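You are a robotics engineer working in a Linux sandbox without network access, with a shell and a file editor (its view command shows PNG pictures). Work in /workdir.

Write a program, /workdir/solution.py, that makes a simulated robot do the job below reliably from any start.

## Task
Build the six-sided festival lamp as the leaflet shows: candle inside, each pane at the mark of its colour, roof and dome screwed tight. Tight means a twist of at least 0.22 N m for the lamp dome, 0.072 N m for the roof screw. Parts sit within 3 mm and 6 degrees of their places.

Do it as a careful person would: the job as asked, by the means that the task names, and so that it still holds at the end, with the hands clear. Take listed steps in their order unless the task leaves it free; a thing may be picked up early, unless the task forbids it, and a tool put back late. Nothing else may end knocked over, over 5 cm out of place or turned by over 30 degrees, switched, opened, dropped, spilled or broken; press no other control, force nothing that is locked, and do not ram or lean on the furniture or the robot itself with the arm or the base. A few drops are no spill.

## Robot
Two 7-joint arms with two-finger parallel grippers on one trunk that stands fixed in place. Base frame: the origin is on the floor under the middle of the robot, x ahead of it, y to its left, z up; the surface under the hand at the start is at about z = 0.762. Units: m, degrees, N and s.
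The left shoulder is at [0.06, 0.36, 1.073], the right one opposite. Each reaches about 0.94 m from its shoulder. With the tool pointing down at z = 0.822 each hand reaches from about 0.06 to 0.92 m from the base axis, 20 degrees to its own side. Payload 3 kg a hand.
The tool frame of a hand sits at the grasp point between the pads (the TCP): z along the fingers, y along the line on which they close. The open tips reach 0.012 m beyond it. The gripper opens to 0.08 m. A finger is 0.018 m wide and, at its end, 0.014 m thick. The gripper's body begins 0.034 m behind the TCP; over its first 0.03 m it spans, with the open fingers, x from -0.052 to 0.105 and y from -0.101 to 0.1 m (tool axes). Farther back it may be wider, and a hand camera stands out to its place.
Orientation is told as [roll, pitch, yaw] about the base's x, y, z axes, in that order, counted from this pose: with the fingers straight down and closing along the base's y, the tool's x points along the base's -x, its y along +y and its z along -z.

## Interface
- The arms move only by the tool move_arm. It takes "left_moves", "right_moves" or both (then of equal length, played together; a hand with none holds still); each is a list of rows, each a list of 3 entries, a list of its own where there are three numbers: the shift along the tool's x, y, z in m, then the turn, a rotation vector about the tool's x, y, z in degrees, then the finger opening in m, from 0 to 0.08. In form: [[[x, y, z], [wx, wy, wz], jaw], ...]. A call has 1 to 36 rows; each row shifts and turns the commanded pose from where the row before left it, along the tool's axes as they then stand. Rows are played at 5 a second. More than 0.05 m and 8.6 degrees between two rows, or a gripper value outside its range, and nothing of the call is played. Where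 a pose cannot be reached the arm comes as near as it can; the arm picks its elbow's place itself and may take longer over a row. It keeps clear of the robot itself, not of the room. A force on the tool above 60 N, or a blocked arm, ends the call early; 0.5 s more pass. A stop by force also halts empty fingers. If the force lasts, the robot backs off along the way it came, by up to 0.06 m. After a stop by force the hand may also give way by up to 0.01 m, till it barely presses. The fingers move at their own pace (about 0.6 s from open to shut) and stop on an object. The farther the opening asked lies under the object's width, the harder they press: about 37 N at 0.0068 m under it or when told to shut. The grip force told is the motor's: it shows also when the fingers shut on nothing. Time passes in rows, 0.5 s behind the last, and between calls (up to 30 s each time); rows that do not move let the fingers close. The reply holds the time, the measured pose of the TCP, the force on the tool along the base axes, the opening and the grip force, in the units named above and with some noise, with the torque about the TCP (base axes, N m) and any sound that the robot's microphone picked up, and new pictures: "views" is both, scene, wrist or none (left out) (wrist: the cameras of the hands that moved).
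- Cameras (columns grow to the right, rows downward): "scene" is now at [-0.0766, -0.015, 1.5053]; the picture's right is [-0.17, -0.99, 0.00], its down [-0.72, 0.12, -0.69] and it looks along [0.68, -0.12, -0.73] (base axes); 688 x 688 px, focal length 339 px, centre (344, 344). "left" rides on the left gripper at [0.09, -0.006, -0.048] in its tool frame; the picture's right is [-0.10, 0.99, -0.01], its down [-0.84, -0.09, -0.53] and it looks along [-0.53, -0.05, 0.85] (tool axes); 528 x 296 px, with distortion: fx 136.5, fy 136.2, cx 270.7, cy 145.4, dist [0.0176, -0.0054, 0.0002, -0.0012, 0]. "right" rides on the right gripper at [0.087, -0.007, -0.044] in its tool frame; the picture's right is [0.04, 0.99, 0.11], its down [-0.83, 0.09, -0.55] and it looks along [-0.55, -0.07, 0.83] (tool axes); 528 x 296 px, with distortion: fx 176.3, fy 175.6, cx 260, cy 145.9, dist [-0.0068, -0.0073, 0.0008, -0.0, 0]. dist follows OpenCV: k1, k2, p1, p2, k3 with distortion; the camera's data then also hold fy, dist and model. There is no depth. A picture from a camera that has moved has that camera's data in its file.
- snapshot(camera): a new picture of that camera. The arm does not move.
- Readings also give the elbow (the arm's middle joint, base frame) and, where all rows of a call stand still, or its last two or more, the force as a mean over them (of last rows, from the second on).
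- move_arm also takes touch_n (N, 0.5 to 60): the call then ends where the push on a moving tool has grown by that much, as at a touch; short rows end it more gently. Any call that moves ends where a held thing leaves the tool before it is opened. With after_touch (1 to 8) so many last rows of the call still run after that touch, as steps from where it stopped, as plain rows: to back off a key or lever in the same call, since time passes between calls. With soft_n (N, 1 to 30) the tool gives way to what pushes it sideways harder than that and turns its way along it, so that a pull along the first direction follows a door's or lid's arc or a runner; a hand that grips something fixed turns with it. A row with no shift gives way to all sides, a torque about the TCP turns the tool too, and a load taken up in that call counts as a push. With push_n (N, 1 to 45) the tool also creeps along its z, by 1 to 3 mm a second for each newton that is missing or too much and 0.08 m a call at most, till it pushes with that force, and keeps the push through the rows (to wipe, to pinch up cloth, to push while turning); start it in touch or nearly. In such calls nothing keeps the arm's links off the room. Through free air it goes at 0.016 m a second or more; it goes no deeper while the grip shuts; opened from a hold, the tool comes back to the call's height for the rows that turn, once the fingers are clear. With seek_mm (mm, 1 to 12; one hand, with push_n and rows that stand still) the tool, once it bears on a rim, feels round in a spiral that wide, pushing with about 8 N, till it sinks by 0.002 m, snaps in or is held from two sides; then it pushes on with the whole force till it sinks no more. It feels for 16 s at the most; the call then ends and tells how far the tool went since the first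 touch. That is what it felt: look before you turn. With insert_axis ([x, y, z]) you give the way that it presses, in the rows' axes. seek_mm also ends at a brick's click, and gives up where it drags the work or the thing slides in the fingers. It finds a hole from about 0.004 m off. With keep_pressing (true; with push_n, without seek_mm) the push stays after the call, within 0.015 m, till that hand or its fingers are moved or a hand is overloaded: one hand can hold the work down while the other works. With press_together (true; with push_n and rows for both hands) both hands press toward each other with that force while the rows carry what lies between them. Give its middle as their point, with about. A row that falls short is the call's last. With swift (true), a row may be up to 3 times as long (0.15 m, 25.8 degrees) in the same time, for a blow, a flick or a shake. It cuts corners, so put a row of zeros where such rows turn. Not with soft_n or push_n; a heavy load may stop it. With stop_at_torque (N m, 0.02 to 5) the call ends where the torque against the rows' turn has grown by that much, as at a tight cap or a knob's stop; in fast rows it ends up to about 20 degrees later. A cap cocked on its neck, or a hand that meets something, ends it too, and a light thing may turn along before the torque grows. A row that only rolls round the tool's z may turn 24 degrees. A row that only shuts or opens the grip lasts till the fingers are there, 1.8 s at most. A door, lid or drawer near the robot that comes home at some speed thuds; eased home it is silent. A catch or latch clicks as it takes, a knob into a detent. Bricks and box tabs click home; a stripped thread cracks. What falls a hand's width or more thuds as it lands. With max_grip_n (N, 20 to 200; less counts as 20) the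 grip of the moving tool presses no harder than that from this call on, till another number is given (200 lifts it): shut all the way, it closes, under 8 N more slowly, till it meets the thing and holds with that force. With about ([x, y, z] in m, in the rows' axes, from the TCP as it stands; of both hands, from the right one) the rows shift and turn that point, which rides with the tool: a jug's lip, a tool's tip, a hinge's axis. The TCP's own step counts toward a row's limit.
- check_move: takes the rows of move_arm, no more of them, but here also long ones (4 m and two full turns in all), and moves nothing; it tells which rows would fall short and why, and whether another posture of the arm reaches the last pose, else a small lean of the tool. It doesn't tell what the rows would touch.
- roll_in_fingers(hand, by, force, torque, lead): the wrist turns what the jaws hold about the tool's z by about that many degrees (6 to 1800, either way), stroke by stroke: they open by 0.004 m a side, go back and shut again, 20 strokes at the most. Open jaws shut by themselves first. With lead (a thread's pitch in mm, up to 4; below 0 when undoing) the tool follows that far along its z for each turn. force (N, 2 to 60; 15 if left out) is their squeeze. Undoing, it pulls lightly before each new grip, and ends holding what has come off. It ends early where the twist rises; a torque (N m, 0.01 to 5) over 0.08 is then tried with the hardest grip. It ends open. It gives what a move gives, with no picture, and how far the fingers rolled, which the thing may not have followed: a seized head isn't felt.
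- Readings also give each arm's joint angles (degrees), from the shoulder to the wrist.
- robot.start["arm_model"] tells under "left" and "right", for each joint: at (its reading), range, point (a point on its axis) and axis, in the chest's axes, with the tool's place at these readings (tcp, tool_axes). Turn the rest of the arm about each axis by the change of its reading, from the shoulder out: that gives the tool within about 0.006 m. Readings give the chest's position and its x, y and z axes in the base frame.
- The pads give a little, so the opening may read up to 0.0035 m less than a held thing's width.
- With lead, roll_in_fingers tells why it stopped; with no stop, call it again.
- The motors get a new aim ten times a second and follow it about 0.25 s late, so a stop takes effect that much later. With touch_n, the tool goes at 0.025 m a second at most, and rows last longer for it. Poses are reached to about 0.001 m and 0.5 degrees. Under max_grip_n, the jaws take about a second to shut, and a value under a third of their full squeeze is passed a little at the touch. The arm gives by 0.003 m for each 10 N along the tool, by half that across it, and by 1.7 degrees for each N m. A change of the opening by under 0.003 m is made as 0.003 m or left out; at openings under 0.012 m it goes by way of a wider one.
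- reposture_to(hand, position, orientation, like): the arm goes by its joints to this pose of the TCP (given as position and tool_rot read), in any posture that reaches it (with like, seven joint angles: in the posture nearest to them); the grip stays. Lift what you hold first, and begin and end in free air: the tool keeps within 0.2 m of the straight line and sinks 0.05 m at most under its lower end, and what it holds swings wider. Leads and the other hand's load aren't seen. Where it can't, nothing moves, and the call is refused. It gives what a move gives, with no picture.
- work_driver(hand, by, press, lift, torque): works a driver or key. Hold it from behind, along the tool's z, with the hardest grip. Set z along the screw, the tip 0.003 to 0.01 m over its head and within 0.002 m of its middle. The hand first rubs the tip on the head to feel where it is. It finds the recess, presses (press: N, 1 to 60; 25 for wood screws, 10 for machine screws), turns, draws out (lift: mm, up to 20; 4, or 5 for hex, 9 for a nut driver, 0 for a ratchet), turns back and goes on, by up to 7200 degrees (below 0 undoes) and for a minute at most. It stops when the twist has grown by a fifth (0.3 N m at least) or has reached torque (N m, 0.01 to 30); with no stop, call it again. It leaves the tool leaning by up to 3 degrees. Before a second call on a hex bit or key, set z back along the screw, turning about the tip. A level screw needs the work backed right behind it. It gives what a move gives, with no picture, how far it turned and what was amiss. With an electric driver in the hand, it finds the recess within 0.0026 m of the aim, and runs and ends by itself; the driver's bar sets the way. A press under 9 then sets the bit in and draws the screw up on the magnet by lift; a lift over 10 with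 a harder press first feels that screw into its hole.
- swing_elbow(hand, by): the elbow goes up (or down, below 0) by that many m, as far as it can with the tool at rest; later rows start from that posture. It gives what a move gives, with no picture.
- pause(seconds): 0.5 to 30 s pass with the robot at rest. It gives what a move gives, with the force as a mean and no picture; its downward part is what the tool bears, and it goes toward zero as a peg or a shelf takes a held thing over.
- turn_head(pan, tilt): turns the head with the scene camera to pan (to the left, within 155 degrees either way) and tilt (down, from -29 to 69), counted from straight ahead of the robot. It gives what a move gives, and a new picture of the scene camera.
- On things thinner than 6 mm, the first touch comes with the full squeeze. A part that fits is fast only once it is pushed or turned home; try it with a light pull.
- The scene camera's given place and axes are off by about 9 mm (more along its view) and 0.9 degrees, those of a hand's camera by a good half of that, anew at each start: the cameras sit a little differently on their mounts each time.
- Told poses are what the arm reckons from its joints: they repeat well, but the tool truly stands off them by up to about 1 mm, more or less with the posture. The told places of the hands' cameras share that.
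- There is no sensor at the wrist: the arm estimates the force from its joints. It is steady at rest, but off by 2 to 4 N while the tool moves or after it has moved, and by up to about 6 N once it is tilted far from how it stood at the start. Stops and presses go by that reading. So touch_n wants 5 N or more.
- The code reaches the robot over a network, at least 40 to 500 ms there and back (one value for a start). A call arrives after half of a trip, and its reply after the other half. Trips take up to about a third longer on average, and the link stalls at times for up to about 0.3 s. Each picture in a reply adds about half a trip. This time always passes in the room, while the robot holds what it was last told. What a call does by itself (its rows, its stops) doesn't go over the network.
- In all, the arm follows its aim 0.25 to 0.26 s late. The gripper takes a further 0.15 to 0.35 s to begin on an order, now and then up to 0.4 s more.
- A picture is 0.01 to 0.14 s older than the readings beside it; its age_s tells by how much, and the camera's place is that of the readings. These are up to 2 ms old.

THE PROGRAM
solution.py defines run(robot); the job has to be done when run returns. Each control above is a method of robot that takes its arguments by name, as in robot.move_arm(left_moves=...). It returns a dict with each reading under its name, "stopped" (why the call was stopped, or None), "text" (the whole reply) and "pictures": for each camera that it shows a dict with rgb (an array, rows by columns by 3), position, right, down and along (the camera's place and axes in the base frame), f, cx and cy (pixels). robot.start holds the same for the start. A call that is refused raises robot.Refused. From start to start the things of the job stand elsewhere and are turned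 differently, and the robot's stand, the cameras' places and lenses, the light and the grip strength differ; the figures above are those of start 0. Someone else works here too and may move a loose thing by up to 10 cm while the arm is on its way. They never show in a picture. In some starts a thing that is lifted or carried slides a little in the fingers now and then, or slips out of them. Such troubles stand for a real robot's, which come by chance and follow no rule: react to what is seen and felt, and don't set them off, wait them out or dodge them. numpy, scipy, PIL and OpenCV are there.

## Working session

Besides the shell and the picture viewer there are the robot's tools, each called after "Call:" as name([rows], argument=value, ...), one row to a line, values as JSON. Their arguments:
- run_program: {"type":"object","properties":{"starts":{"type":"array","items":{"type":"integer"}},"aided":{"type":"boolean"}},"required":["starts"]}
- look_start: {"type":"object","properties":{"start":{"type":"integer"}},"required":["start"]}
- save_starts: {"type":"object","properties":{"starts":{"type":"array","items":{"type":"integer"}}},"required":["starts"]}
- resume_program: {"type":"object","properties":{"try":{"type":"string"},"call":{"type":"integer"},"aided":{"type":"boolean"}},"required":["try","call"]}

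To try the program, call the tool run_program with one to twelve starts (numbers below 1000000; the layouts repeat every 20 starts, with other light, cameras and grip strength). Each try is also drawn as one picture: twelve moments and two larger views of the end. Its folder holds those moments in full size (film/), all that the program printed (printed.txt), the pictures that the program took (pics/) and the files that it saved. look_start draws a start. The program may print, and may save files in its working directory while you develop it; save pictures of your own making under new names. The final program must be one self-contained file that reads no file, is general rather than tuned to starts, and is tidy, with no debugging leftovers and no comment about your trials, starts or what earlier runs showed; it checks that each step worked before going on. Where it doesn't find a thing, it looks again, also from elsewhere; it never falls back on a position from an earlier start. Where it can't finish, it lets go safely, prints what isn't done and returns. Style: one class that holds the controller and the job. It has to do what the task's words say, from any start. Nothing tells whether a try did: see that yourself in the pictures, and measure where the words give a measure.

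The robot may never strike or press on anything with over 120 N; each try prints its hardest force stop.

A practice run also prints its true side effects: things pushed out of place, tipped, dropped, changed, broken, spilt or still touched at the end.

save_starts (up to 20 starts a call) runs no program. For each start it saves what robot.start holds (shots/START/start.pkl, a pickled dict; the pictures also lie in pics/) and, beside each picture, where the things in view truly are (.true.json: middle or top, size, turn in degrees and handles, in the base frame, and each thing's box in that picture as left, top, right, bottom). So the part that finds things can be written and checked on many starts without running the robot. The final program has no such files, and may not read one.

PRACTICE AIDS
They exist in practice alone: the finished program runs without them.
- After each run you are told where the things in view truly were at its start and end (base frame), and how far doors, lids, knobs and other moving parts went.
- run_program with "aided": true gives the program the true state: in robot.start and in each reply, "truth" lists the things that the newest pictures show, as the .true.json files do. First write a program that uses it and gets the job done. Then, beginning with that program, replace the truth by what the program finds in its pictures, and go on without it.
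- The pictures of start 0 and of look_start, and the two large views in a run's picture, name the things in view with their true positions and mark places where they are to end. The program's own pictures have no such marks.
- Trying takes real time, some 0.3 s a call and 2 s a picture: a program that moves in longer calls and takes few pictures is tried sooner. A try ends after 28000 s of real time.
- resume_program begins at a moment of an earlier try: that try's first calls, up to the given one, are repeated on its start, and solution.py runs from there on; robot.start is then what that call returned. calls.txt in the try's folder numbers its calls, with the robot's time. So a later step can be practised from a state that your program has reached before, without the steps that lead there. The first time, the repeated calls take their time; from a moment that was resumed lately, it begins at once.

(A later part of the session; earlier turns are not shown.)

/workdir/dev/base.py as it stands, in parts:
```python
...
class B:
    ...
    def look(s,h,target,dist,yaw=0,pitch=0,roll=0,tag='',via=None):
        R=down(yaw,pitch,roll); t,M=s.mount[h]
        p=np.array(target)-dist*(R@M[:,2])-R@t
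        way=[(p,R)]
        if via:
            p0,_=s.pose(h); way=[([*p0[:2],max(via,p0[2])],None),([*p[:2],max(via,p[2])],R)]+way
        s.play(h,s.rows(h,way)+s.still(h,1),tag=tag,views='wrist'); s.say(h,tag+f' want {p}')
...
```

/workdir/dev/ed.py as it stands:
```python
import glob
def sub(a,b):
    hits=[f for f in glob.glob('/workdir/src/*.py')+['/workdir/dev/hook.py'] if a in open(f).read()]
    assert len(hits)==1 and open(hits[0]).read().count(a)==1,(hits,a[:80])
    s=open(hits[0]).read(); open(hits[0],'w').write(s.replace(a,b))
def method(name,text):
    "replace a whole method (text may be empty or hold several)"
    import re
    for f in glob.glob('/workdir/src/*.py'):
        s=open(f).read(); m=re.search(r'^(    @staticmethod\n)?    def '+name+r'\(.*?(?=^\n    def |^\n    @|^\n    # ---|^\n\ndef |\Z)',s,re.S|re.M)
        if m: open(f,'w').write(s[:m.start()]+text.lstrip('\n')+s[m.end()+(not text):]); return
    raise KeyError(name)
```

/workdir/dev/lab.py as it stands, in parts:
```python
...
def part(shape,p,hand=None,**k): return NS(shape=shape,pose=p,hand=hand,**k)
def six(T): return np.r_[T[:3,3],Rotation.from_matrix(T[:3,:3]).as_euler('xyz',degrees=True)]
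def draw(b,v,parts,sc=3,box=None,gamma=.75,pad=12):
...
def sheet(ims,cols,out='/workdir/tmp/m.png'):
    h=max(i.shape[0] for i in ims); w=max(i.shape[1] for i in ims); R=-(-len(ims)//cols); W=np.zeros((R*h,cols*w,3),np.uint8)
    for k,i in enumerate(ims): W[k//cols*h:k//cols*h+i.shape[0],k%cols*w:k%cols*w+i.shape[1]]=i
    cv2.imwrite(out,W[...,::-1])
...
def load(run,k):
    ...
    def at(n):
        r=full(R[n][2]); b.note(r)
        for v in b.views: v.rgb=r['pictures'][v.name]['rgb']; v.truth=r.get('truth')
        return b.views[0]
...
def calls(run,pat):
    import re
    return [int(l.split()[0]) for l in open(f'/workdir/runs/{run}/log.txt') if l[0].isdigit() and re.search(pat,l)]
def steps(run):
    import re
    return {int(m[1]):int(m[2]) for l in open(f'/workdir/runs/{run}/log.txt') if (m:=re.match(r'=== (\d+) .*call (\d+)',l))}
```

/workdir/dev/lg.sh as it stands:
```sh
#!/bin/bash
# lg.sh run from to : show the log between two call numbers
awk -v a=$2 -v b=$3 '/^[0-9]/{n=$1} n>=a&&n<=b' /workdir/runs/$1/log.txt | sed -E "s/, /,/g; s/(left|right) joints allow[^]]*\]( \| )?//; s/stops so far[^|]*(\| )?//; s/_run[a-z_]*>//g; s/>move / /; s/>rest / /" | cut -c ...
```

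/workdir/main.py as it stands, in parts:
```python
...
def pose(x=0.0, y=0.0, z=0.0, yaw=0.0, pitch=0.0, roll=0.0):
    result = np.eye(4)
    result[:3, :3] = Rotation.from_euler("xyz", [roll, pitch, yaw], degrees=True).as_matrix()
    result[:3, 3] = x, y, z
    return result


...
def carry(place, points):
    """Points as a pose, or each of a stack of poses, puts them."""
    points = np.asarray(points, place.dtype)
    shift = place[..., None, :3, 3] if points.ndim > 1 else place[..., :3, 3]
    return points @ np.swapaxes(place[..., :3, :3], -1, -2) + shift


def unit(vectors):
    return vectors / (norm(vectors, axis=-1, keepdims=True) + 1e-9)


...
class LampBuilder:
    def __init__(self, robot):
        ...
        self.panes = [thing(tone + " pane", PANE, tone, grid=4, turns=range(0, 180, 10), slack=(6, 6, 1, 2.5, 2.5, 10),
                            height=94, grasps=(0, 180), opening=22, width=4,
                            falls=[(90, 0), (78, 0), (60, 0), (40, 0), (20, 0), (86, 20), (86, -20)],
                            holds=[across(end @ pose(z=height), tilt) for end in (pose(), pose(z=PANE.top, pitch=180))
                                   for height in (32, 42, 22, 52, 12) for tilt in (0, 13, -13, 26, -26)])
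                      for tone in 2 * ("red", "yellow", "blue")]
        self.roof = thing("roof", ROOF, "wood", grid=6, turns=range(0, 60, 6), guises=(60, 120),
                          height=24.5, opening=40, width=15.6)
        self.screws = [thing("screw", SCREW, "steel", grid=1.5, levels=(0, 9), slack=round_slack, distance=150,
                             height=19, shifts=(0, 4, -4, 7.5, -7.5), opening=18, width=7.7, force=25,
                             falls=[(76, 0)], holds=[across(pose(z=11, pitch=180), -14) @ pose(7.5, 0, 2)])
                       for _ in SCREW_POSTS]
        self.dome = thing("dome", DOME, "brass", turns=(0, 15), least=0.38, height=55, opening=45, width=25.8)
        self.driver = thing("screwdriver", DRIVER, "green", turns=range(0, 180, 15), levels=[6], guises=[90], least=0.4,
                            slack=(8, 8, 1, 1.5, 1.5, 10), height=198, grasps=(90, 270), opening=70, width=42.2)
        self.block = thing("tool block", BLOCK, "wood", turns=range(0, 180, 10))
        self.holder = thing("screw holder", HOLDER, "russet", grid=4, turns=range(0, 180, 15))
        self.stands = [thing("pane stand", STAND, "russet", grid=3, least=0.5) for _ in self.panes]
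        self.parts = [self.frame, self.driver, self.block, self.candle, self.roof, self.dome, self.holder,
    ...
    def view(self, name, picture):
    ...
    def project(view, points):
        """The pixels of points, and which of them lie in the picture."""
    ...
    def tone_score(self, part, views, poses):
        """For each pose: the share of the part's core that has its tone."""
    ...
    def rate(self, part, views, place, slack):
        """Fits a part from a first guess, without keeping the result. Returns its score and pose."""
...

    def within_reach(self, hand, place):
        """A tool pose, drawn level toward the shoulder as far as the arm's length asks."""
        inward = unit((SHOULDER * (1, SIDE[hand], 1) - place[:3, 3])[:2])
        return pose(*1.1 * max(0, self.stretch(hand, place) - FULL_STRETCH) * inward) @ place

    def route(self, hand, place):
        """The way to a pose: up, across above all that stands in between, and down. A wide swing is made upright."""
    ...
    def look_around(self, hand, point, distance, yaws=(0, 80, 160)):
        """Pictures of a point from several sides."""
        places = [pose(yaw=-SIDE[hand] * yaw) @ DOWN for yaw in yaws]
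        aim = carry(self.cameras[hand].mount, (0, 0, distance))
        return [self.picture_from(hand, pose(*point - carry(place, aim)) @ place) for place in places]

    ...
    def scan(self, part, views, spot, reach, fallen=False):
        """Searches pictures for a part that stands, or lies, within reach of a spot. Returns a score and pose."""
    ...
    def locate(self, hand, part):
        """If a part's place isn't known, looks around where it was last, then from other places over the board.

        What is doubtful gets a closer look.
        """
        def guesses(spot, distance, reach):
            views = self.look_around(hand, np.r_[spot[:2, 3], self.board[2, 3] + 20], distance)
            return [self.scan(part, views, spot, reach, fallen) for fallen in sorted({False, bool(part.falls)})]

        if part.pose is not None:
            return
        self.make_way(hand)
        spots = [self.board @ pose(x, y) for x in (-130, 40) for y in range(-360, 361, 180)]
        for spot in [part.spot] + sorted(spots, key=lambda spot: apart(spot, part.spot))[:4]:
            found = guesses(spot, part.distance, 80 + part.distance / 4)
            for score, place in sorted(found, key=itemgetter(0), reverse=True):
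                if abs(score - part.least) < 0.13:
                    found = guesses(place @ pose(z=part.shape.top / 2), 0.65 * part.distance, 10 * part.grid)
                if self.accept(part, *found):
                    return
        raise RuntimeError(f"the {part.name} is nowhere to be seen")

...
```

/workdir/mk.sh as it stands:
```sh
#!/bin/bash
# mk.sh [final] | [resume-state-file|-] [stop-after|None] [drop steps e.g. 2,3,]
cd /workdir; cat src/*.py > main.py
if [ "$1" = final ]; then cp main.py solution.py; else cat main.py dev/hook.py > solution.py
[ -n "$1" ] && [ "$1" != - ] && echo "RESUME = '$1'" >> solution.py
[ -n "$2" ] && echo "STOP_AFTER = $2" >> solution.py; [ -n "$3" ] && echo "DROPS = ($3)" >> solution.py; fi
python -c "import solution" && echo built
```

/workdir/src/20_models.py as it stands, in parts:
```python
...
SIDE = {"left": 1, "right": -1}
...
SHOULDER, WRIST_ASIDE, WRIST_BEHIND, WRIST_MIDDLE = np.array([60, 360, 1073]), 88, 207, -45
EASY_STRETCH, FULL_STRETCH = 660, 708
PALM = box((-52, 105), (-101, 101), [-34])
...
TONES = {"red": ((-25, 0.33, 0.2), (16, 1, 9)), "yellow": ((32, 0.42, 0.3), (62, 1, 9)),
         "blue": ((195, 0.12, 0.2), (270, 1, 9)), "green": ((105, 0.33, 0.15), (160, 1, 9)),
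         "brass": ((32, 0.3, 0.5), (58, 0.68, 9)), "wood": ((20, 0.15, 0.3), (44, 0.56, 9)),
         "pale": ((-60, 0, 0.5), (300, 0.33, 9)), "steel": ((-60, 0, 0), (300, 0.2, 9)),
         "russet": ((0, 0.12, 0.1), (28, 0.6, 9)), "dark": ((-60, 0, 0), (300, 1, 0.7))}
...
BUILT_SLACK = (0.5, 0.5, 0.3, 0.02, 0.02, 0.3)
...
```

```bash
cd /workdir && dev/lg.sh 031_start15 268 356 200
```

```text
268 t505 r pick>take_by_top>take>settle [347.8,-141.3,766.1] [-0.1,0.0,35.9] F [-0.1,-1.0,1.3] Mz 0.18 w18.2  
269 t509 r start_screw>pick>take_by_top>take [348.3,-140.7,754.8] [0.0,-0.1,35.6] F [-1.0,-1.1,4.2] Mz 0.21 w18.2  
270 t510 r pick>take_by_top>take>grip [348.6,-141.7,754.8] [0.1,0.2,35.5] F [-0.6,-0.1,4.6] Mz 0.27 w8.0  
271 t512 r start_screw>pick>lift>lift [348.2,-141.9,783.6] [0.2,0.2,35.6] F [0.2,0.0,1.3] Mz -0.11 w7.6  
272 t514 r start_screw>pick>lift [358.3,-132.6,809.2] [0.5,-24.7,-13.5] F [-0.6,-1.8,1.7] Mz 0.05 w7.6  
273 t515 r start_screw>pick>lift [358.2,-132.4,809.0] [0.4,-24.6,-13.8] F [-1.5,-1.6,1.5] Mz 0.06 w17.9  
274 t516 r start_screw>pick>lift>lift [357.9,-132.4,833.0] [0.4,-24.6,-13.8] F [-1.6,-0.3,0.2] Mz 0.0 w17.9  
275 t519 r start_screw>pick>lift [358.0,-132.4,833.0] [0.4,-24.6,-13.8] F [-1.8,-0.4,0.2] Mz 0.0 w0.0  
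!!! Trouble with starting screw 1: the screw slipped out of the fingers
276 t522 r guesses>look_around>picture_from>travel [368.7,-146.6,843.3] [-0.2,0.0,0.0] F [0.2,-0.2,1.4] Mz -0.1 w0.0  
277 t522 r guesses>look_around>picture_from>picture [368.7,-146.7,843.3] [-0.2,-0.1,0.0] F [0.1,-0.2,1.4] Mz -0.1 w0.0 PIC 
278 t526 r guesses>look_around>picture_from>travel [378.5,-134.2,822.0] [0.0,0.2,80.0] F [0.5,-0.2,2.2] Mz -0.06 w0.0  
279 t527 r guesses>look_around>picture_from>picture [378.3,-134.2,822.3] [0.0,0.1,79.9] F [0.1,-1.1,2.0] Mz -0.12 w0.0 PIC 
280 t530 r guesses>look_around>picture_from>travel [368.9,-121.6,843.5] [-0.1,-0.1,160.4] F [-0.2,-0.9,2.3] Mz -0.19 w0.0  
281 t531 r guesses>look_around>picture_from>picture [368.9,-121.6,843.5] [-0.1,-0.1,160.3] F [-0.2,-0.8,2.3] Mz -0.18 w0.0 PIC 
282 t546 r guesses>look_around>picture_from>travel [405.7,-148.5,848.6] [-0.2,-0.1,-0.1] F [0.5,-0.7,1.6] Mz -0.05 w0.0  
283 t547 r guesses>look_around>picture_from>picture [405.8,-148.6,848.6] [-0.2,-0.1,0.0] F [0.5,-0.8,1.6] Mz -0.05 w0.0 PIC 
284 t551 r guesses>look_around>picture_from>travel [387.9,-110.9,778.8] [0.0,0.0,80.1] F [1.2,-1.2,2.1] Mz -0.02 w0.0  
285 t552 r guesses>look_around>picture_from>picture [388.1,-111.0,779.1] [0.0,0.0,80.0] F [0.8,-1.2,1.8] Mz -0.02 w0.0 PIC 
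286 t555 r guesses>look_around>picture_from>travel [348.8,-119.0,849.2] [0.0,0.1,159.9] F [1.4,-1.2,1.8] Mz -0.14 w0.0  
287 t556 r guesses>look_around>picture_from>picture [348.8,-119.1,849.2] [0.0,0.1,159.8] F [1.4,-1.1,1.7] Mz -0.14 w0.0 PIC 
    search screw  False [0.34,0.44] None 
288 t562 r guesses>look_around>picture_from>travel [361.2,-106.1,849.0] [-0.1,0.1,0.3] F [-0.9,-0.5,1.5] Mz -0.2 w0.0  
289 t563 r guesses>look_around>picture_from>picture [361.1,-106.1,849.0] [-0.1,0.1,0.4] F [-0.8,-0.6,1.5] Mz -0.2 w0.0 PIC 
290 t566 r guesses>look_around>picture_from>travel [345.4,-67.2,849.6] [0.3,-0.1,79.7] F [-0.4,-0.9,0.5] Mz -0.16 w0.0  
291 t567 r guesses>look_around>picture_from>picture [345.4,-67.3,849.6] [0.3,-0.1,79.6] F [-0.4,-0.8,0.4] Mz -0.16 w0.0 PIC 
292 t571 r guesses>look_around>picture_from>travel [303.9,-76.3,848.5] [-0.1,0.3,160.2] F [-0.2,-0.4,1.4] Mz -0.08 w0.0  
293 t572 r guesses>look_around>picture_from>picture [304.0,-76.4,848.5] [-0.1,0.3,160.1] F [-0.3,-0.4,1.4] Mz -0.08 w0.0 PIC 
    search screw  True [0.54,0.52] [329.0,-93.5,734.5,0.0,0.0,5.8] err [-1.0,1.5,1.1] yaw 33.8 lean 0.0/7
295 t578 r approach>picture_beside>picture_from>travel [307.1,-93.7,787.0] [0.1,-0.1,70.8] F [0.6,-0.7,1.7] Mz 0.04 w17.9  
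296 t578 r approach>picture_beside>picture_from>picture [307.1,-93.7,787.3] [0.0,-0.1,70.9] F [0.4,-1.1,1.3] Mz -0.01 w17.9 PIC 
297 t581 r take_by_top>take>approach>travel [326.8,-85.9,847.3] [0.1,0.0,111.0] F [0.2,-1.0,0.5] Mz -0.11 w17.9  
298 t586 r take_by_top>take>approach>travel [327.0,-86.0,770.8] [0.1,0.0,110.7] F [-0.3,0.3,1.8] Mz -0.03 w17.9  
299 t587 r take_by_top>take>approach>picture [326.9,-85.9,771.0] [0.1,0.0,110.8] F [-0.4,0.3,1.9] Mz -0.03 w17.9 PIC 
    search screw  True [0.55,0.55] [329.5,-93.8,734.3,-0.0,-0.0,5.8] err [-0.5,1.2,0.8] yaw 33.8 lean 0.0/7
300 t589 r pick>take_by_top>take>settle [326.8,-86.6,765.8] [0.1,0.0,110.8] F [0.3,0.0,1.9] Mz -0.03 w17.9  
301 t592 r start_screw>pick>take_by_top>take [326.7,-87.2,752.4] [-0.4,0.2,110.7] F [-0.2,-0.9,1.5] Mz 0.14 w17.9  
302 t594 r pick>take_by_top>take>grip [326.8,-87.1,752.5] [-0.4,0.2,110.7] F [-0.3,-0.5,1.3] Mz 0.12 w8.0  
303 t596 r start_screw>pick>lift>lift [326.8,-87.4,827.2] [-0.4,0.2,110.7] F [0.0,0.0,1.3] Mz -0.09 w8.0  
305 t600 r approach>picture_beside>picture_from>travel [458.0,115.8,901.1] [0.4,0.2,11.2] F [0.3,-1.0,1.7] Mz 0.03 w8.0  
306 t601 r approach>picture_beside>picture_from>picture [457.9,115.8,901.1] [0.4,0.2,11.3] F [0.3,-1.0,1.6] Mz 0.03 w8.0 PIC 
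307 t603 r stand_screw>aim>approach>travel [474.0,103.8,885.4] [-0.1,0.3,51.4] F [0.0,-0.3,1.0] Mz 0.16 w8.0  
308 t604 r stand_screw>aim>approach>picture [473.8,103.9,885.5] [-0.1,0.3,51.3] F [0.0,-0.8,1.2] Mz 0.14 w8.0 PIC 
    search screw HELD True [0.27,0.59] [9.1,0.0,20.1,172.8,1.9,-75.1] err [-1.4,0.4,-0.1] yaw 31.1 lean 7.8/4
    search roof  True [0.82,0.82] [476.2,31.9,840.5,-0.0,0.0,6.5] err [-0.8,0.9,-0.0] yaw 0.5 lean 0.0/0
309 t606 r stand_screw>lower>bring>settle [472.7,102.7,875.6] [0.0,-7.5,51.6] F [0.1,-0.4,1.5] Mz -0.01 w8.0  
310 t609 r stand_screw>lower>lift>lift [472.5,102.9,867.5] [0.0,-7.4,51.6] F [0.9,-0.8,0.3] Mz 0.13 w8.0  stopped in row 9 (right hand): TOUCH
311 t610 r start_screw>grip [472.5,103.0,867.5] [0.0,-7.4,51.6] F [0.6,-0.8,0.3] Mz 0.13 w17.9  
312 t611 r start_screw>settle [468.5,97.5,866.2] [0.0,-0.3,51.6] F [-0.2,-0.2,1.6] Mz 0.07 w17.9  
313 t639 r start_screw [468.2,97.5,864.9] [0.1,-0.5,51.1] F [-0.5,-1.3,1.5] Mz -0.04 w14.8  fingers rolled: 360.0 | strokes: 4
314 t640 r start_screw>grip [468.5,97.5,865.0] [0.0,-0.5,51.1] F [0.1,-0.4,1.3] Mz -0.11 w8.0  
315 t642 r start_screw>lift>lift [468.5,97.6,865.1] [0.1,-0.6,51.1] F [-0.4,-0.9,1.7] Mz -0.08 w8.0  stopped in row 7 (right hand): TOUCH
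316 t644 r start_screw>let_go>grip [468.5,97.6,865.1] [0.1,-0.6,51.1] F [-0.4,-0.8,1.8] Mz -0.1 w17.9  
317 t645 r start_screw>let_go>lift>lift [468.7,96.9,888.7] [0.1,-0.6,51.1] F [0.0,-1.4,1.3] Mz -0.24 w17.9  
=== 11 starting screw 2 (call 317)
318 t648 r guesses>look_around>picture_from>travel [349.0,-139.1,843.7] [0.0,0.4,0.0] F [-0.4,-1.2,2.0] Mz 0.04 w17.9  
319 t649 r guesses>look_around>picture_from>picture [349.0,-139.5,843.7] [-0.1,0.4,0.0] F [-0.5,-1.3,1.4] Mz 0.0 w17.9 PIC 
320 t652 r guesses>look_around>picture_from>travel [360.5,-126.6,822.3] [0.0,-0.2,80.2] F [0.1,-0.5,0.3] Mz 0.06 w17.9  
321 t653 r guesses>look_around>picture_from>picture [360.5,-126.8,822.5] [-0.1,-0.1,80.2] F [0.1,-1.4,0.9] Mz -0.05 w17.9 PIC 
322 t656 r guesses>look_around>picture_from>travel [348.7,-113.1,843.0] [-0.3,0.1,160.2] F [0.1,-0.7,1.1] Mz -0.03 w17.9  
323 t657 r guesses>look_around>picture_from>picture [348.7,-113.2,843.0] [-0.3,0.1,160.1] F [0.1,-0.7,1.0] Mz -0.02 w17.9 PIC 
324 t674 r guesses>look_around>picture_from>travel [406.1,-149.0,848.9] [-0.1,0.0,-0.1] F [-1.0,0.5,1.3] Mz -0.17 w17.9  
325 t674 r guesses>look_around>picture_from>picture [406.0,-148.9,848.9] [-0.1,0.0,0.0] F [-1.1,0.4,1.4] Mz -0.16 w17.9 PIC 
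326 t678 r guesses>look_around>picture_from>travel [388.6,-110.6,778.4] [0.1,0.3,80.0] F [0.1,-1.1,1.3] Mz 0.17 w17.9  
327 t679 r guesses>look_around>picture_from>picture [388.8,-110.2,778.8] [0.1,0.3,80.0] F [-0.5,-0.2,1.7] Mz 0.13 w17.9 PIC 
328 t682 r guesses>look_around>picture_from>travel [348.3,-120.1,849.7] [-0.1,0.1,159.8] F [0.6,-0.2,1.5] Mz -0.12 w17.9  
329 t683 r guesses>look_around>picture_from>picture [348.3,-120.1,849.6] [-0.1,0.1,159.7] F [0.5,-0.2,1.4] Mz -0.13 w17.9 PIC 
    search screw  False [0.33,0.44] None 
330 t690 r guesses>look_around>picture_from>travel [393.0,-16.6,879.0] [0.0,0.3,0.4] F [0.1,-0.1,1.1] Mz 0.05 w17.9  
331 t691 r guesses>look_around>picture_from>picture [392.9,-16.7,879.0] [0.0,0.3,0.5] F [0.2,-0.1,1.2] Mz 0.05 w17.9 PIC 
332 t694 r guesses>look_around>picture_from>travel [376.3,22.3,879.3] [-0.3,0.0,79.9] F [0.9,-1.3,-0.2] Mz -0.12 w17.9  
333 t695 r guesses>look_around>picture_from>picture [376.3,22.4,879.3] [-0.3,0.0,79.8] F [0.9,-1.4,-0.2] Mz -0.12 w17.9 PIC 
334 t698 r guesses>look_around>picture_from>travel [336.1,13.3,869.1] [-0.1,-0.2,159.9] F [0.8,-0.7,0.6] Mz 0.11 w17.9  
335 t699 r guesses>look_around>picture_from>picture [335.9,13.3,869.2] [-0.1,-0.2,159.9] F [0.6,-0.6,0.5] Mz 0.11 w17.9 PIC 
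    search screw  False [0.19,0.37] None 
336 t706 r guesses>look_around>picture_from>travel [366.5,-172.8,822.4] [0.2,0.1,0.0] F [0.5,-0.7,1.7] Mz 0.14 w17.9  
337 t706 r guesses>look_around>picture_from>picture [366.5,-172.7,822.4] [0.1,0.0,0.1] F [0.2,0.4,0.9] Mz 0.04 w17.9 PIC 
338 t710 r guesses>look_around>picture_from>travel [377.8,-160.0,822.7] [0.2,0.2,80.0] F [-0.7,-0.8,1.4] Mz -0.01 w17.9  
339 t711 r guesses>look_around>picture_from>picture [377.7,-159.9,822.7] [0.2,0.2,80.0] F [-0.8,-0.9,1.4] Mz -0.02 w17.9 PIC 
340 t714 r guesses>look_around>picture_from>travel [367.4,-147.2,822.6] [-0.3,0.3,160.1] F [0.3,0.0,0.5] Mz 0.0 w17.9  
341 t715 r guesses>look_around>picture_from>picture [367.4,-147.4,822.5] [-0.2,0.3,160.1] F [0.4,-0.3,0.5] Mz 0.0 w17.9 PIC 
342 t732 r guesses>look_around>picture_from>travel [345.8,-288.8,779.3] [-0.1,0.1,-0.3] F [0.4,-0.5,-0.1] Mz 0.12 w17.9  
343 t733 r guesses>look_around>picture_from>picture [345.6,-288.8,779.3] [-0.1,0.1,-0.3] F [0.3,-0.3,0.1] Mz 0.13 w17.9 PIC 
344 t736 r guesses>look_around>picture_from>travel [330.0,-251.4,778.7] [-0.1,-0.1,80.2] F [0.6,-0.9,1.1] Mz 0.04 w17.9  
345 t737 r guesses>look_around>picture_from>picture [330.0,-251.4,778.8] [-0.1,-0.1,80.1] F [0.5,-0.9,1.0] Mz 0.05 w17.9 PIC 
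346 t740 r guesses>look_around>picture_from>travel [289.4,-260.2,779.0] [-0.1,0.0,159.9] F [0.6,-0.1,0.4] Mz -0.21 w17.9  
347 t741 r guesses>look_around>picture_from>picture [289.2,-260.2,778.9] [-0.1,-0.1,159.9] F [0.3,-0.1,0.3] Mz -0.21 w17.9 PIC 
    search screw  False [0.24,0.34] None 
348 t747 r guesses>look_around>picture_from>travel [290.3,-259.1,822.5] [-0.1,-0.1,159.9] F [0.8,-0.7,0.4] Mz -0.2 w17.9  right hand out of reach,approached as far as the arm can: row 2 (row 2: joint 
!!! Trouble with starting screw 2: the right hand doesn't get there
349 t748 r guesses>look_around>picture_from>travel [291.3,-259.4,826.5] [-0.1,-0.1,159.9] F [0.3,-0.2,0.3] Mz -0.25 w17.9  right hand out of reach,approached as far as the arm can: row 1 (row 1: joint
!!! Trouble with starting screw 2: the right hand doesn't get there
350 t749 r guesses>look_around>picture_from>travel [293.7,-258.5,834.8] [-0.1,-0.2,160.3] F [0.8,-0.7,1.7] Mz -0.33 w17.9  right hand out of reach,approached as far as the arm can: row 1 (row 1: joint
!!! Trouble with starting screw 2: the right hand doesn't get there
351 t750 r guesses>look_around>picture_from>travel [294.5,-257.5,844.7] [0.5,-0.6,160.3] F [-0.5,-0.2,0.4] Mz -0.14 w17.9  right hand out of reach,approached as far as the arm can: row 1 (row 1: joint
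!!! Trouble with starting screw 2: the right hand doesn't get there
352 t755 r guesses>look_around>picture_from>travel [349.2,-139.3,843.3] [0.1,-0.2,-0.3] F [0.7,-0.8,-0.1] Mz 0.01 w17.9  
353 t756 r guesses>look_around>picture_from>picture [349.3,-139.7,843.3] [0.1,-0.2,-0.2] F [1.2,-0.9,0.8] Mz -0.03 w17.9 PIC 
354 t759 r guesses>look_around>picture_from>travel [360.4,-126.8,823.1] [0.2,0.0,80.0] F [-0.4,-0.7,0.4] Mz 0.17 w17.9  
355 t760 r guesses>look_around>picture_from>picture [360.1,-126.9,823.2] [0.2,0.0,80.1] F [0.1,-0.7,0.5] Mz 0.21 w17.9 PIC 
356 t763 r guesses>look_around>picture_from>travel [349.0,-113.0,842.3] [-0.2,0.1,159.9] F [0.7,-0.5,1.4] Mz 0.03 w17.9  
```

```bash
cd /workdir && grep -n "search" runs/031_start15/log.txt | cut -c1-200 | tail -22; grep "^348\|^349" runs/031_start15/log.txt | cut -c100-500; cat > dev/t27.py <<'E'
from lab import *
b=load('031_start15',11)
R=b.R
print(len(R))
last=None
for i,(n,kw,r) in enumerate(R):
    if r and r.get('truth'):
        s=[(np.round(np.array(t['centre'])*1000,1).tolist(),t.get('tilt'),t.get('yaw'),t.get('foot_top_z')) for t in r['truth'] if 'screw' in t['name'] and 'driver' not in t['name'] and 'holder' not in t['name']]
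        if s!=last: print(i+249,s)
        last=s
print(six(b.holder.pose),six(b.board))
E
cd dev && python t27.py | cut -c1-260 | head -30
```

```text
15:    search screw  True [0.64, 0.44] [347.7, -141.5, 734.4, -0.0, -0.0, 5.8] err [-0.3, 0.5, 1.0] yaw -0.2 lean 0.0/0
20:    search screw  True [0.58, 0.46] [348.0, -141.4, 734.6, -0.0, -0.0, 5.8] err [0.0, 0.6, 1.1] yaw -0.2 lean 0.0/0
42:    search screw  False [0.34, 0.44] None 
49:    search screw  True [0.54, 0.52] [329.0, -93.5, 734.5, 0.0, 0.0, 5.8] err [-1.0, 1.5, 1.1] yaw 33.8 lean 0.0/7
55:    search screw  True [0.55, 0.55] [329.5, -93.8, 734.3, -0.0, -0.0, 5.8] err [-0.5, 1.2, 0.8] yaw 33.8 lean 0.0/7
64:    search screw HELD True [0.27, 0.59] [9.1, 0.0, 20.1, 172.8, 1.9, -75.1] err [-1.4, 0.4, -0.1] yaw 31.1 lean 7.8/4
65:    search roof  True [0.82, 0.82] [476.2, 31.9, 840.5, -0.0, 0.0, 6.5] err [-0.8, 0.9, -0.0] yaw 0.5 lean 0.0/0
88:    search screw  False [0.33, 0.44] None 
95:    search screw  False [0.19, 0.37] None 
108:    search screw  False [0.24, 0.34] None 
129:    search screw  False [0.32, 0.32] None 
130:    search screw  False [0.32, 0.32] None 
143:    search screw  False [0.27, 0.38] None 
144:    search screw  False [0.27, 0.38] None 
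157:    search screw  False [0.29, 0.33] None 
164:    search screw  False [0.21, 0.19] None 
177:    search screw  False [0.25, 0.3] None 
184:    search screw  False [0.28, 0.32] None 
197:    search screw  True [0.34, 0.53] [487.9, -379.7, 718.4, 76.9, -0.6, -165.8] 
204:    search screw  False [0.2, 0.41] [487.9, -379.7, 718.4, 76.9, -0.6, -165.8] 
218:    search screw  True [0.42, 0.57] [455.8, -382.7, 719.3, 78.7, -0.0, -174.2] 
225:    search screw  False [0.19, 0.39] [455.8, -382.7, 719.3, 78.7, -0.0, -174.2] 
8, -0.7, 0.4] Mz -0.2 w17.9  right hand out of reach, approached as far as the arm can: row 2 (row 2: joint 4 at its end (1 is at the shoulder); short by 0.022 m and 0.0 degrees)
3, -0.2, 0.3] Mz -0.25 w17.9  right hand out of reach, approached as far as the arm can: row 1 (row 1: joint 4 at its end (1 is at the shoulder); short by 0.023 m and 0.0 degrees)
202
249 [([330.0, -95.0, 740.0], 7, 62.0, [0.733, 0.747])]
252 [([330.0, -95.0, 740.0], 7, 62.0, [0.733, 0.747]), ([348.0, -142.0, 740.0], 0, -84.0, [0.734, 0.747])]
270 [([330.0, -95.0, 740.0], 7, 62.0, [0.733, 0.747]), ([349.0, -143.0, 740.0], 0, -84.0, [0.734, 0.747])]
271 [([330.0, -95.0, 740.0], 7, 62.0, [0.733, 0.747]), ([348.0, -143.0, 769.0], 0, -82.0, [0.762, 0.775])]
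272 [([330.0, -95.0, 740.0], 7, 62.0, [0.733, 0.747]), ([364.0, -134.0, 796.0], 25, -129.0, [0.787, 0.804])]
273 [([330.0, -95.0, 740.0], 7, 62.0, [0.733, 0.747]), ([375.0, -141.0, 728.0], 74, 62.0, [0.72, 0.736])]
302 [([330.0, -95.0, 740.0], 6, 64.0, [0.733, 0.747]), ([375.0, -141.0, 728.0], 74, 62.0, [0.72, 0.736])]
303 [([330.0, -96.0, 815.0], 6, 64.0, [0.808, 0.822]), ([375.0, -141.0, 728.0], 74, 62.0, [0.72, 0.736])]
304 [([330.0, -96.0, 815.0], 6, 64.0, [0.807, 0.822]), ([375.0, -141.0, 728.0], 74, 62.0, [0.72, 0.736])]
305 [([451.0, 114.0, 887.0], 4, -35.0, [0.88, 0.894]), ([375.0, -141.0, 728.0], 74, 62.0, [0.72, 0.736])]
306 [([451.0, 114.0, 887.0], 4, -35.0, [0.88, 0.894])]
307 [([470.0, 97.0, 871.0], 4, 5.0, [0.865, 0.878])]
308 [([470.0, 97.0, 872.0], 4, 5.0, [0.865, 0.879])]
309 [([470.0, 97.0, 861.0], 4, 5.0, [0.854, 0.868])]
310 [([470.0, 97.0, 853.0], 0, 4.0, [0.846, 0.859])]
313 [([470.0, 97.0, 852.0], 0, 3.0, [0.845, 0.858])]
314 [([470.0, 98.0, 852.0], 0, 3.0, [0.845, 0.858])]
315 [([470.0, 98.0, 852.0], 0, 4.0, [0.845, 0.858])]
319 [([375.0, -141.0, 728.0], 74, 62.0, [0.72, 0.736])]
325 [([470.0, 98.0, 852.0], 0, 4.0, [0.845, 0.858]), ([375.0, -141.0, 728.0], 74, 62.0, [0.72, 0.736])]
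327 [([375.0, -141.0, 728.0], 74, 62.0, [0.72, 0.736])]
331 [([470.0, 98.0, 852.0], 0, 4.0, [0.845, 0.858]), ([375.0, -141.0, 728.0], 74, 62.0, [0.72, 0.736])]
333 [([470.0, 98.0, 852.0], 0, 4.0, [0.845, 0.858])]
335 [([375.0, -141.0, 728.0], 74, 62.0, [0.72, 0.736])]
345 []
347 [([375.0, -141.0, 728.0], 74, 62.0, [0.72, 0.736])]
353 [([470.0, 98.0, 852.0], 0, 4.0, [0.845, 0.858]), ([375.0, -141.0, 728.0], 74, 62.0, [0.72, 0.736])]
355 [([375.0, -141.0, 728.0], 74, 62.0, [0.72, 0.736])]
359 [([470.0, 98.0, 852.0], 0, 4.0, [0.845, 0.858]), ([375.0, -141.0, 728.0], 74, 62.0, [0.72, 0.736])]
```

```bash
cd /workdir/dev && cat > t28.py <<'E'
from lab import *
b=load('031_start15',11)
s=b.screws[1]
V=[b.at(n-249) for n in (319,321,323,325,327,329)]
print(six(b.holder.pose),six(b.board))
for W in (V[:3],V[3:],V):
    r=b.scan(s,W,pose(375,-141),15,True); print(r[0],six(r[1]),carry(r[1],(0,0,6.5)), b.tone_score(s,W,r[1][None]))
    for v in W: print('   ',round(b.rate(s,[v],r[1],BUILT_SLACK)[0],2),end='')
    print()
s.pose=r[1]
ims=[]
for v in V:
    u=b.project(v,np.array([[375.,-141,728]]))[0][0]; bx=np.r_[np.maximum(u-25,0),u+25].astype(int)
    ims.append(draw(b,v,[s],7,bx))
sheet(ims,3)
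E
python t28.py
```

```text
[ 346.99 -126.63  726.09    0.     -0.   -174.61] [475.81  32.48 725.46   0.07   0.06   5.85]
0.452991452991453 [ 380.63 -136.54  724.92   72.87   -1.51  -60.65] [ 375.19 -139.54  726.83] [0.63]
    0.38    0.32    0.5
0.3986013986013986 [ 367.75 -139.3   725.86   76.33   -1.44   86.41] [ 374.05 -139.73  727.4 ] [0.83]
    0.35    0.38    0.51
0.42379182156133827 [ 368.01 -138.95  726.81   75.35    0.32   81.24] [ 374.23 -139.9   728.46] [0.91]
    0.26    0.4    0.57    0.27    0.38    0.57
```

View /workdir/tmp/m.png

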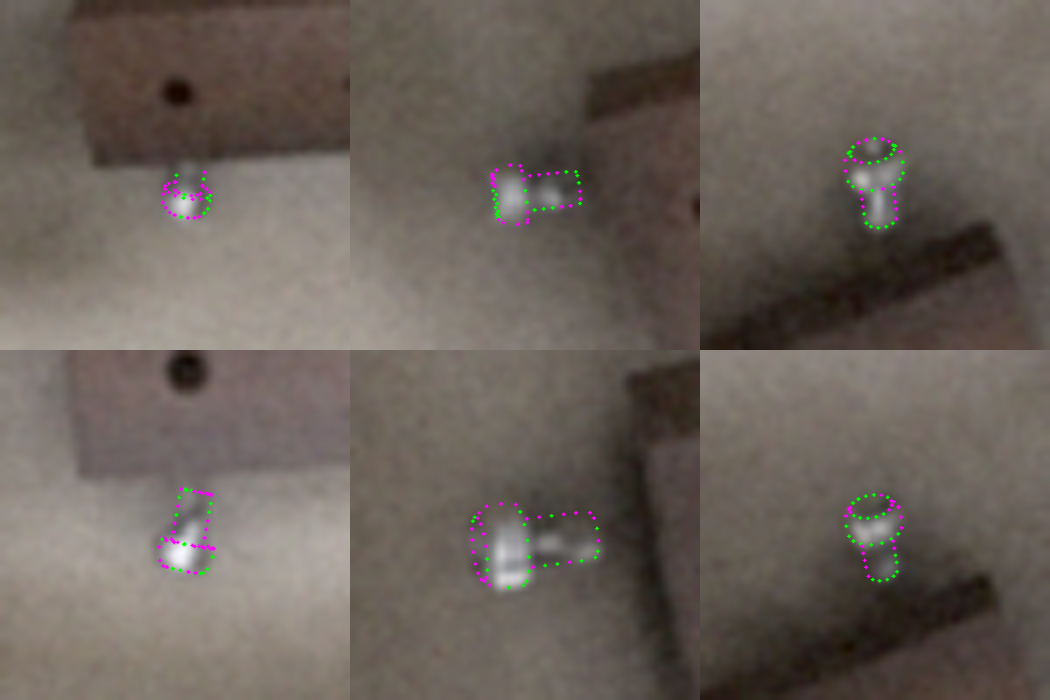

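```bash
cd /workdir/dev && nproc && free -g | head -2 && cat > e.py <<'E'
from ed import *
sub("EASY_STRETCH, FULL_STRETCH = 660, 708","LEAST_STRETCH, EASY_STRETCH, FULL_STRETCH = 190, 660, 708")
method("within_reach",'''
    def within_reach(self, hand, place):
        """A tool pose, shifted level toward the shoulder or away from it as far as the arm's length asks."""
        inward, stretch = unit((SHOULDER * (1, SIDE[hand], 1) - place[:3, 3])[:2]), self.stretch(hand, place)
        return pose(*1.1 * (stretch - np.clip(stretch, LEAST_STRETCH, FULL_STRETCH)) * inward) @ place
''')
E
python e.py
cat > t29.py <<'E'
from lab import *
b=load('031_start15',11)
N=calls('031_start15','PIC'); print(N)
ims=[]
for n in (319,323,325,327,N[-4],N[-8]):
    v=b.at(n-249)
    g=v.image.mean(2); m=cv2.medianBlur(g.astype(np.uint8),21).astype(np.float32)
    sp=cv2.dilate(g/ (m+1)-1,np.ones((5,5)))
    ims+= [v.rgb, np.dstack([np.clip(sp*500,0,255).astype(np.uint8)]*2+[np.uint8(sp>0.15)*255])]
sheet(ims,2)
E
python t29.py
```

```text
2
               total        used        free      shared  buff/cache   available
Mem:               3           0           3           0           0           3
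[252, 254, 256, 258, 260, 262, 265, 267, 277, 279, 281, 283, 285, 287, 289, 291, 293, 296, 299, 306, 308, 319, 321, 323, 325, 327, 329, 331, 333, 335, 337, 339, 341, 343, 345, 347, 353, 355, 357, 359, 361, 363, 365, 367, 369, 371, 373, 375, 377, 379, 381, 383, 385, 387, 389, 391, 393, 395, 397, 399, 401, 403, 405, 407, 409, 411, 413, 415, 417, 419, 421, 423, 426, 430, 432, 434, 436, 438, 440, 442, 445, 449]
```

View /workdir/tmp/m.png

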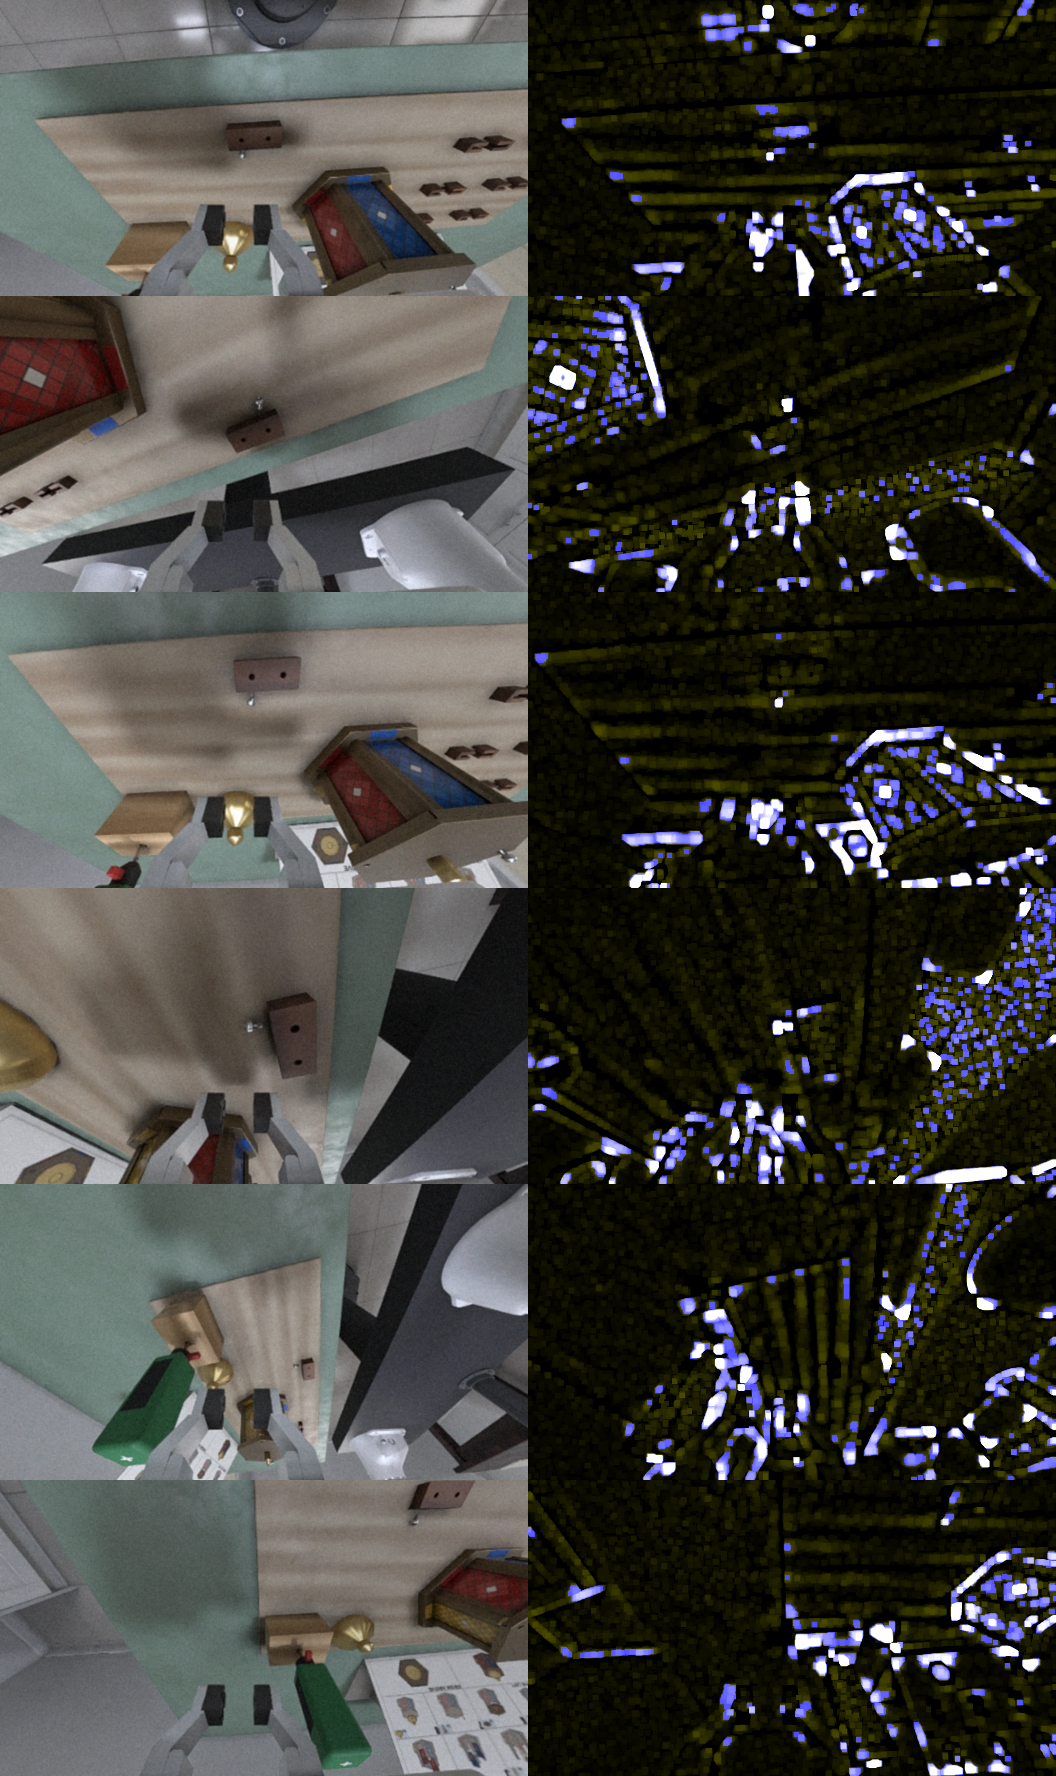

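```bash
cd /workdir/dev && cat > t30.py <<'E'
from lab import *
import os,sys
def tm(view,tone):
    if tone not in view.maps:
        hsv = cv2.cvtColor(view.image / view.camera.white.astype(np.float32), cv2.COLOR_RGB2HSV)
        hsv[..., 0] = (hsv[..., 0] + 60) % 360 - 60
        hsv[..., 2] /= np.median(hsv[..., 2])
        m = ((hsv >= TONES[tone][0]) & (hsv <= TONES[tone][1])).all(2)
        if tone=='steel':
            blue=view.image[...,2]
            m=cv2.dilate(np.uint8(m&(blue>1.2*cv2.medianBlur(np.uint8(blue),31))),np.ones((7,7)))>0
        view.maps[tone]=m
    return view.maps[tone]
if len(sys.argv)>1: LampBuilder.tone_map=staticmethod(tm)
for run in sorted(os.listdir('/workdir/runs')):
    if not os.path.exists(f'/workdir/runs/{run}/log.txt') or run<'028': continue
    S=steps(run); off=min(S.values())
    N=calls(run,'(hunt|locate|guesses)>look_around.*PIC|look_around.*PIC')
    for k in (10,11):
        if k not in S: continue
        ns=[n for n in N if S[k]<n<=S.get(k+1,1e9)][:9]
        for j in range(0,len(ns)-2,3):
            b=load(run,k); s=b.screws[k-10]; s.pose=None
            V=[b.at(n-off) for n in ns[j:j+3]]
            T=np.array([t['centre'] for v in V for t in v.truth if t['name'].endswith('roof screw')]+[[0,0,0]])*1000
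            out=[]
            for f in (False,True):
                sc,p=b.scan(s,V,b.holder.pose,117,f); out.append(f"{sc:.2f} tone {b.tone_score(s,V,p[None])[0]:.2f} d {norm(T-carry(p,(0,0,6.5)),axis=1).min():5.1f}")
            print(run,k,ns[j],' | '.join(out),flush=True)
E
timeout 550 python t30.py x
```

```text
028_start11 10 258 0.55 tone 0.71 d   1.2 | 0.55 tone 0.83 d   7.9
028_start11 11 324 0.19 tone 0.46 d 945.7 | 0.29 tone 0.42 d 1043.2
028_start11 11 330 0.20 tone 0.71 d 129.3 | 0.31 tone 0.92 d 131.0
028_start11 11 336 0.28 tone 0.85 d 1017.6 | 0.50 tone 0.80 d 1020.7
028_start15 10 251 0.71 tone 0.94 d   1.7 | 0.48 tone 0.94 d   6.8
030_start15 10 252 0.69 tone 0.94 d   1.3 | 0.43 tone 0.94 d   6.7
030_start15 10 272 0.67 tone 0.94 d   1.6 | 0.41 tone 0.91 d   8.1
030_start15 11 305 0.52 tone 0.62 d   0.5 | 0.38 tone 0.63 d   8.0
030_start15 11 325 0.51 tone 0.94 d   0.5 | 0.41 tone 0.69 d   7.5
031_start15 10 252 0.56 tone 0.94 d   1.3 | 0.48 tone 0.94 d   6.7
031_start15 10 258 0.65 tone 0.94 d   1.1 | 0.44 tone 0.91 d   4.9
031_start15 10 277 0.49 tone 0.83 d   1.4 | 0.49 tone 0.94 d   1.9
031_start15 11 319 0.31 tone 0.94 d   4.1 | 0.44 tone 0.89 d   1.9
031_start15 11 325 0.38 tone 0.94 d   4.0 | 0.44 tone 0.94 d   2.1
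031_start15 11 331 0.33 tone 0.58 d  18.7 | 0.42 tone 0.92 d   1.6
```

```bash
cd /workdir/dev && cat > e.py <<'E'
from ed import *
method("tone_map",'''
    @staticmethod
    def tone_map(view, tone):
        """Which pixels of a view have a tone. Steel is told by its glints."""
        if tone not in view.maps:
            hsv = cv2.cvtColor(view.image / view.camera.white.astype(np.float32), cv2.COLOR_RGB2HSV)
            hsv[..., 0] = (hsv[..., 0] + 60) % 360 - 60
            hsv[..., 2] /= np.median(hsv[..., 2])
            view.maps[tone] = ((hsv >= TONES[tone][0]) & (hsv <= TONES[tone][1])).all(2)
            if tone == "steel":
                blue = view.image[..., 2]
                glints = view.maps[tone] & (blue > 1.2 * cv2.medianBlur(np.uint8(blue), 31))
                view.maps[tone] = cv2.dilate(np.uint8(glints), np.ones((7, 7))) > 0
        return view.maps[tone]
''')
sub('''            return [self.scan(part, views, spot, reach, fallen) for fallen in sorted({False, bool(part.falls)})]
''','''            found = [self.scan(part, views, spot, reach, fallen) for fallen in sorted({False, bool(part.falls)})]
            return [(score * (sum(self.tone_score(part, [view], place[None])[0] > 0.1 for view in views) > 1), place)
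                    for score, place in found]
''')
sub("What is doubtful gets a closer look.","It has to show from two sides, and what is doubtful gets a closer look.")
sub('''levels=(0, 9), slack=round_slack, distance=150,
''','''levels=(0, 9), slack=round_slack, least=0.37,
                             distance=150,
''')
sub('''                             distance=150,
                             height=19, shifts=(0, 4, -4, 7.5, -7.5), opening=18, width=7.7, force=25,
''','''                             distance=150, height=19, shifts=(0, 4, -4, 7.5, -7.5), opening=18, width=7.7, force=25,
''')
E
python e.py; cd ..; ./mk.sh /workdir/runs/031_start15/state11.pkl 12; head -3 runs/031_start15/calls.txt | cut -c1-150; sed -n '316,319p' runs/031_start15/calls.txt | cut -c1-150
```

```text
built
1 3.4 s move_arm
2 5.5 s move_arm
3 6.4 s move_arm
316 643.6 s move_arm
317 644.7 s move_arm
318 647.9 s move_arm
319 648.8 s move_arm
```

Call:
resume_program(try="031_start15", call=317, aided=true)

```text
start 15: the program ran to its end; ended at 949 s after 108 calls; force stops 0; side effects: none; picture: runs/032_start15/film.png
truly, at the start (base frame, m): blue mosaic pane middle [0.517, 0.327, 0.777], turned -163.0 degrees; red mosaic pane middle [0.421, 0.196, 0.777], turned -86.0 degrees; yellow mosaic pane middle [0.35, 0.189, 0.777], turned -147.0 degrees; blue mosaic pane middle [0.354, 0.308, 0.777], turned 173.0 degrees; red mosaic pane middle [0.501, 0.212, 0.777], turned 151.0 degrees; yellow mosaic pane middle [0.428, 0.318, 0.777], turned 167.0 degrees; battery candle middle [0.422, -0.116, 0.773], turned 170.0 degrees; lamp roof middle [0.376, -0.301, 0.743], turned 64.0 degrees; roof screw middle [0.348, -0.142, 0.74], turned -84.0 degrees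; lamp dome middle [0.576, -0.162, 0.76], turned 55.0 degrees; electric cross screwdriver middle [0.574, -0.297, 0.884], turned -84.0 degrees; way bar (green end pushed in: it drives in; red: o middle [0.569, -0.297, 0.833], slid to 0.005 (shut -0.005, open 0.005); tool block middle [0.575, -0.296, 0.76], turned -84.0 degrees; festival lamp leaflet middle [0.743, 0.153, 0.844], turned -83.0 degrees; lamp frame middle [0.477, 0.031, 0.786], turned -84.0 degrees; lamp board middle [0.457, 0.029, 0.729], turned -84.0 degrees
truly, at the end (base frame, m): red mosaic pane middle [0.453, -0.022, 0.793], turned -24.0 degrees; yellow mosaic pane middle [0.51, -0.016, 0.793], turned -144.0 degrees; blue mosaic pane middle [0.42, 0.024, 0.793], turned 96.0 degrees; red mosaic pane middle [0.5, 0.083, 0.793], turned 156.0 degrees; yellow mosaic pane middle [0.442, 0.076, 0.793], turned 36.0 degrees; lamp roof middle [0.476, 0.031, 0.859], turned -84.0 degrees; lamp dome middle [0.576, -0.162, 0.76], turned 55.0 degrees; electric cross screwdriver middle [0.574, -0.297, 0.884], turned -84.0 degrees; way bar (green end pushed in: it drives in; red: o middle [0.569, -0.297, 0.833], slid to 0.005 (shut -0.005, open 0.005)
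truly, parts that move: way bar (green end pushed in: it drives in; red: o slides from -5 (shut) to 5 (open) mm: 5 at the start, 5 to 5 on the way, 5 at the end; electric cross screwdriver shaft turns from 0 (shut) to 360 (open) degrees: -0 at the start, -0 to -0 on the way, -0 at the end
[361] Trouble with starting screw 2: the screw isn't where it was seen
[401] Trouble with starting screw 2: the screw doesn't stay where it was seen
[408] Trouble with starting screw 2: the screw isn't where it was seen
[422] Trouble with starting screw 2: the right hand doesn't reach
[423] Trouble with starting screw 2: the right hand doesn't reach
[424] Trouble with starting screw 2: the right hand doesn't reach
[425] Not done: starting screw 2
[425] sim 949s real 245s
```

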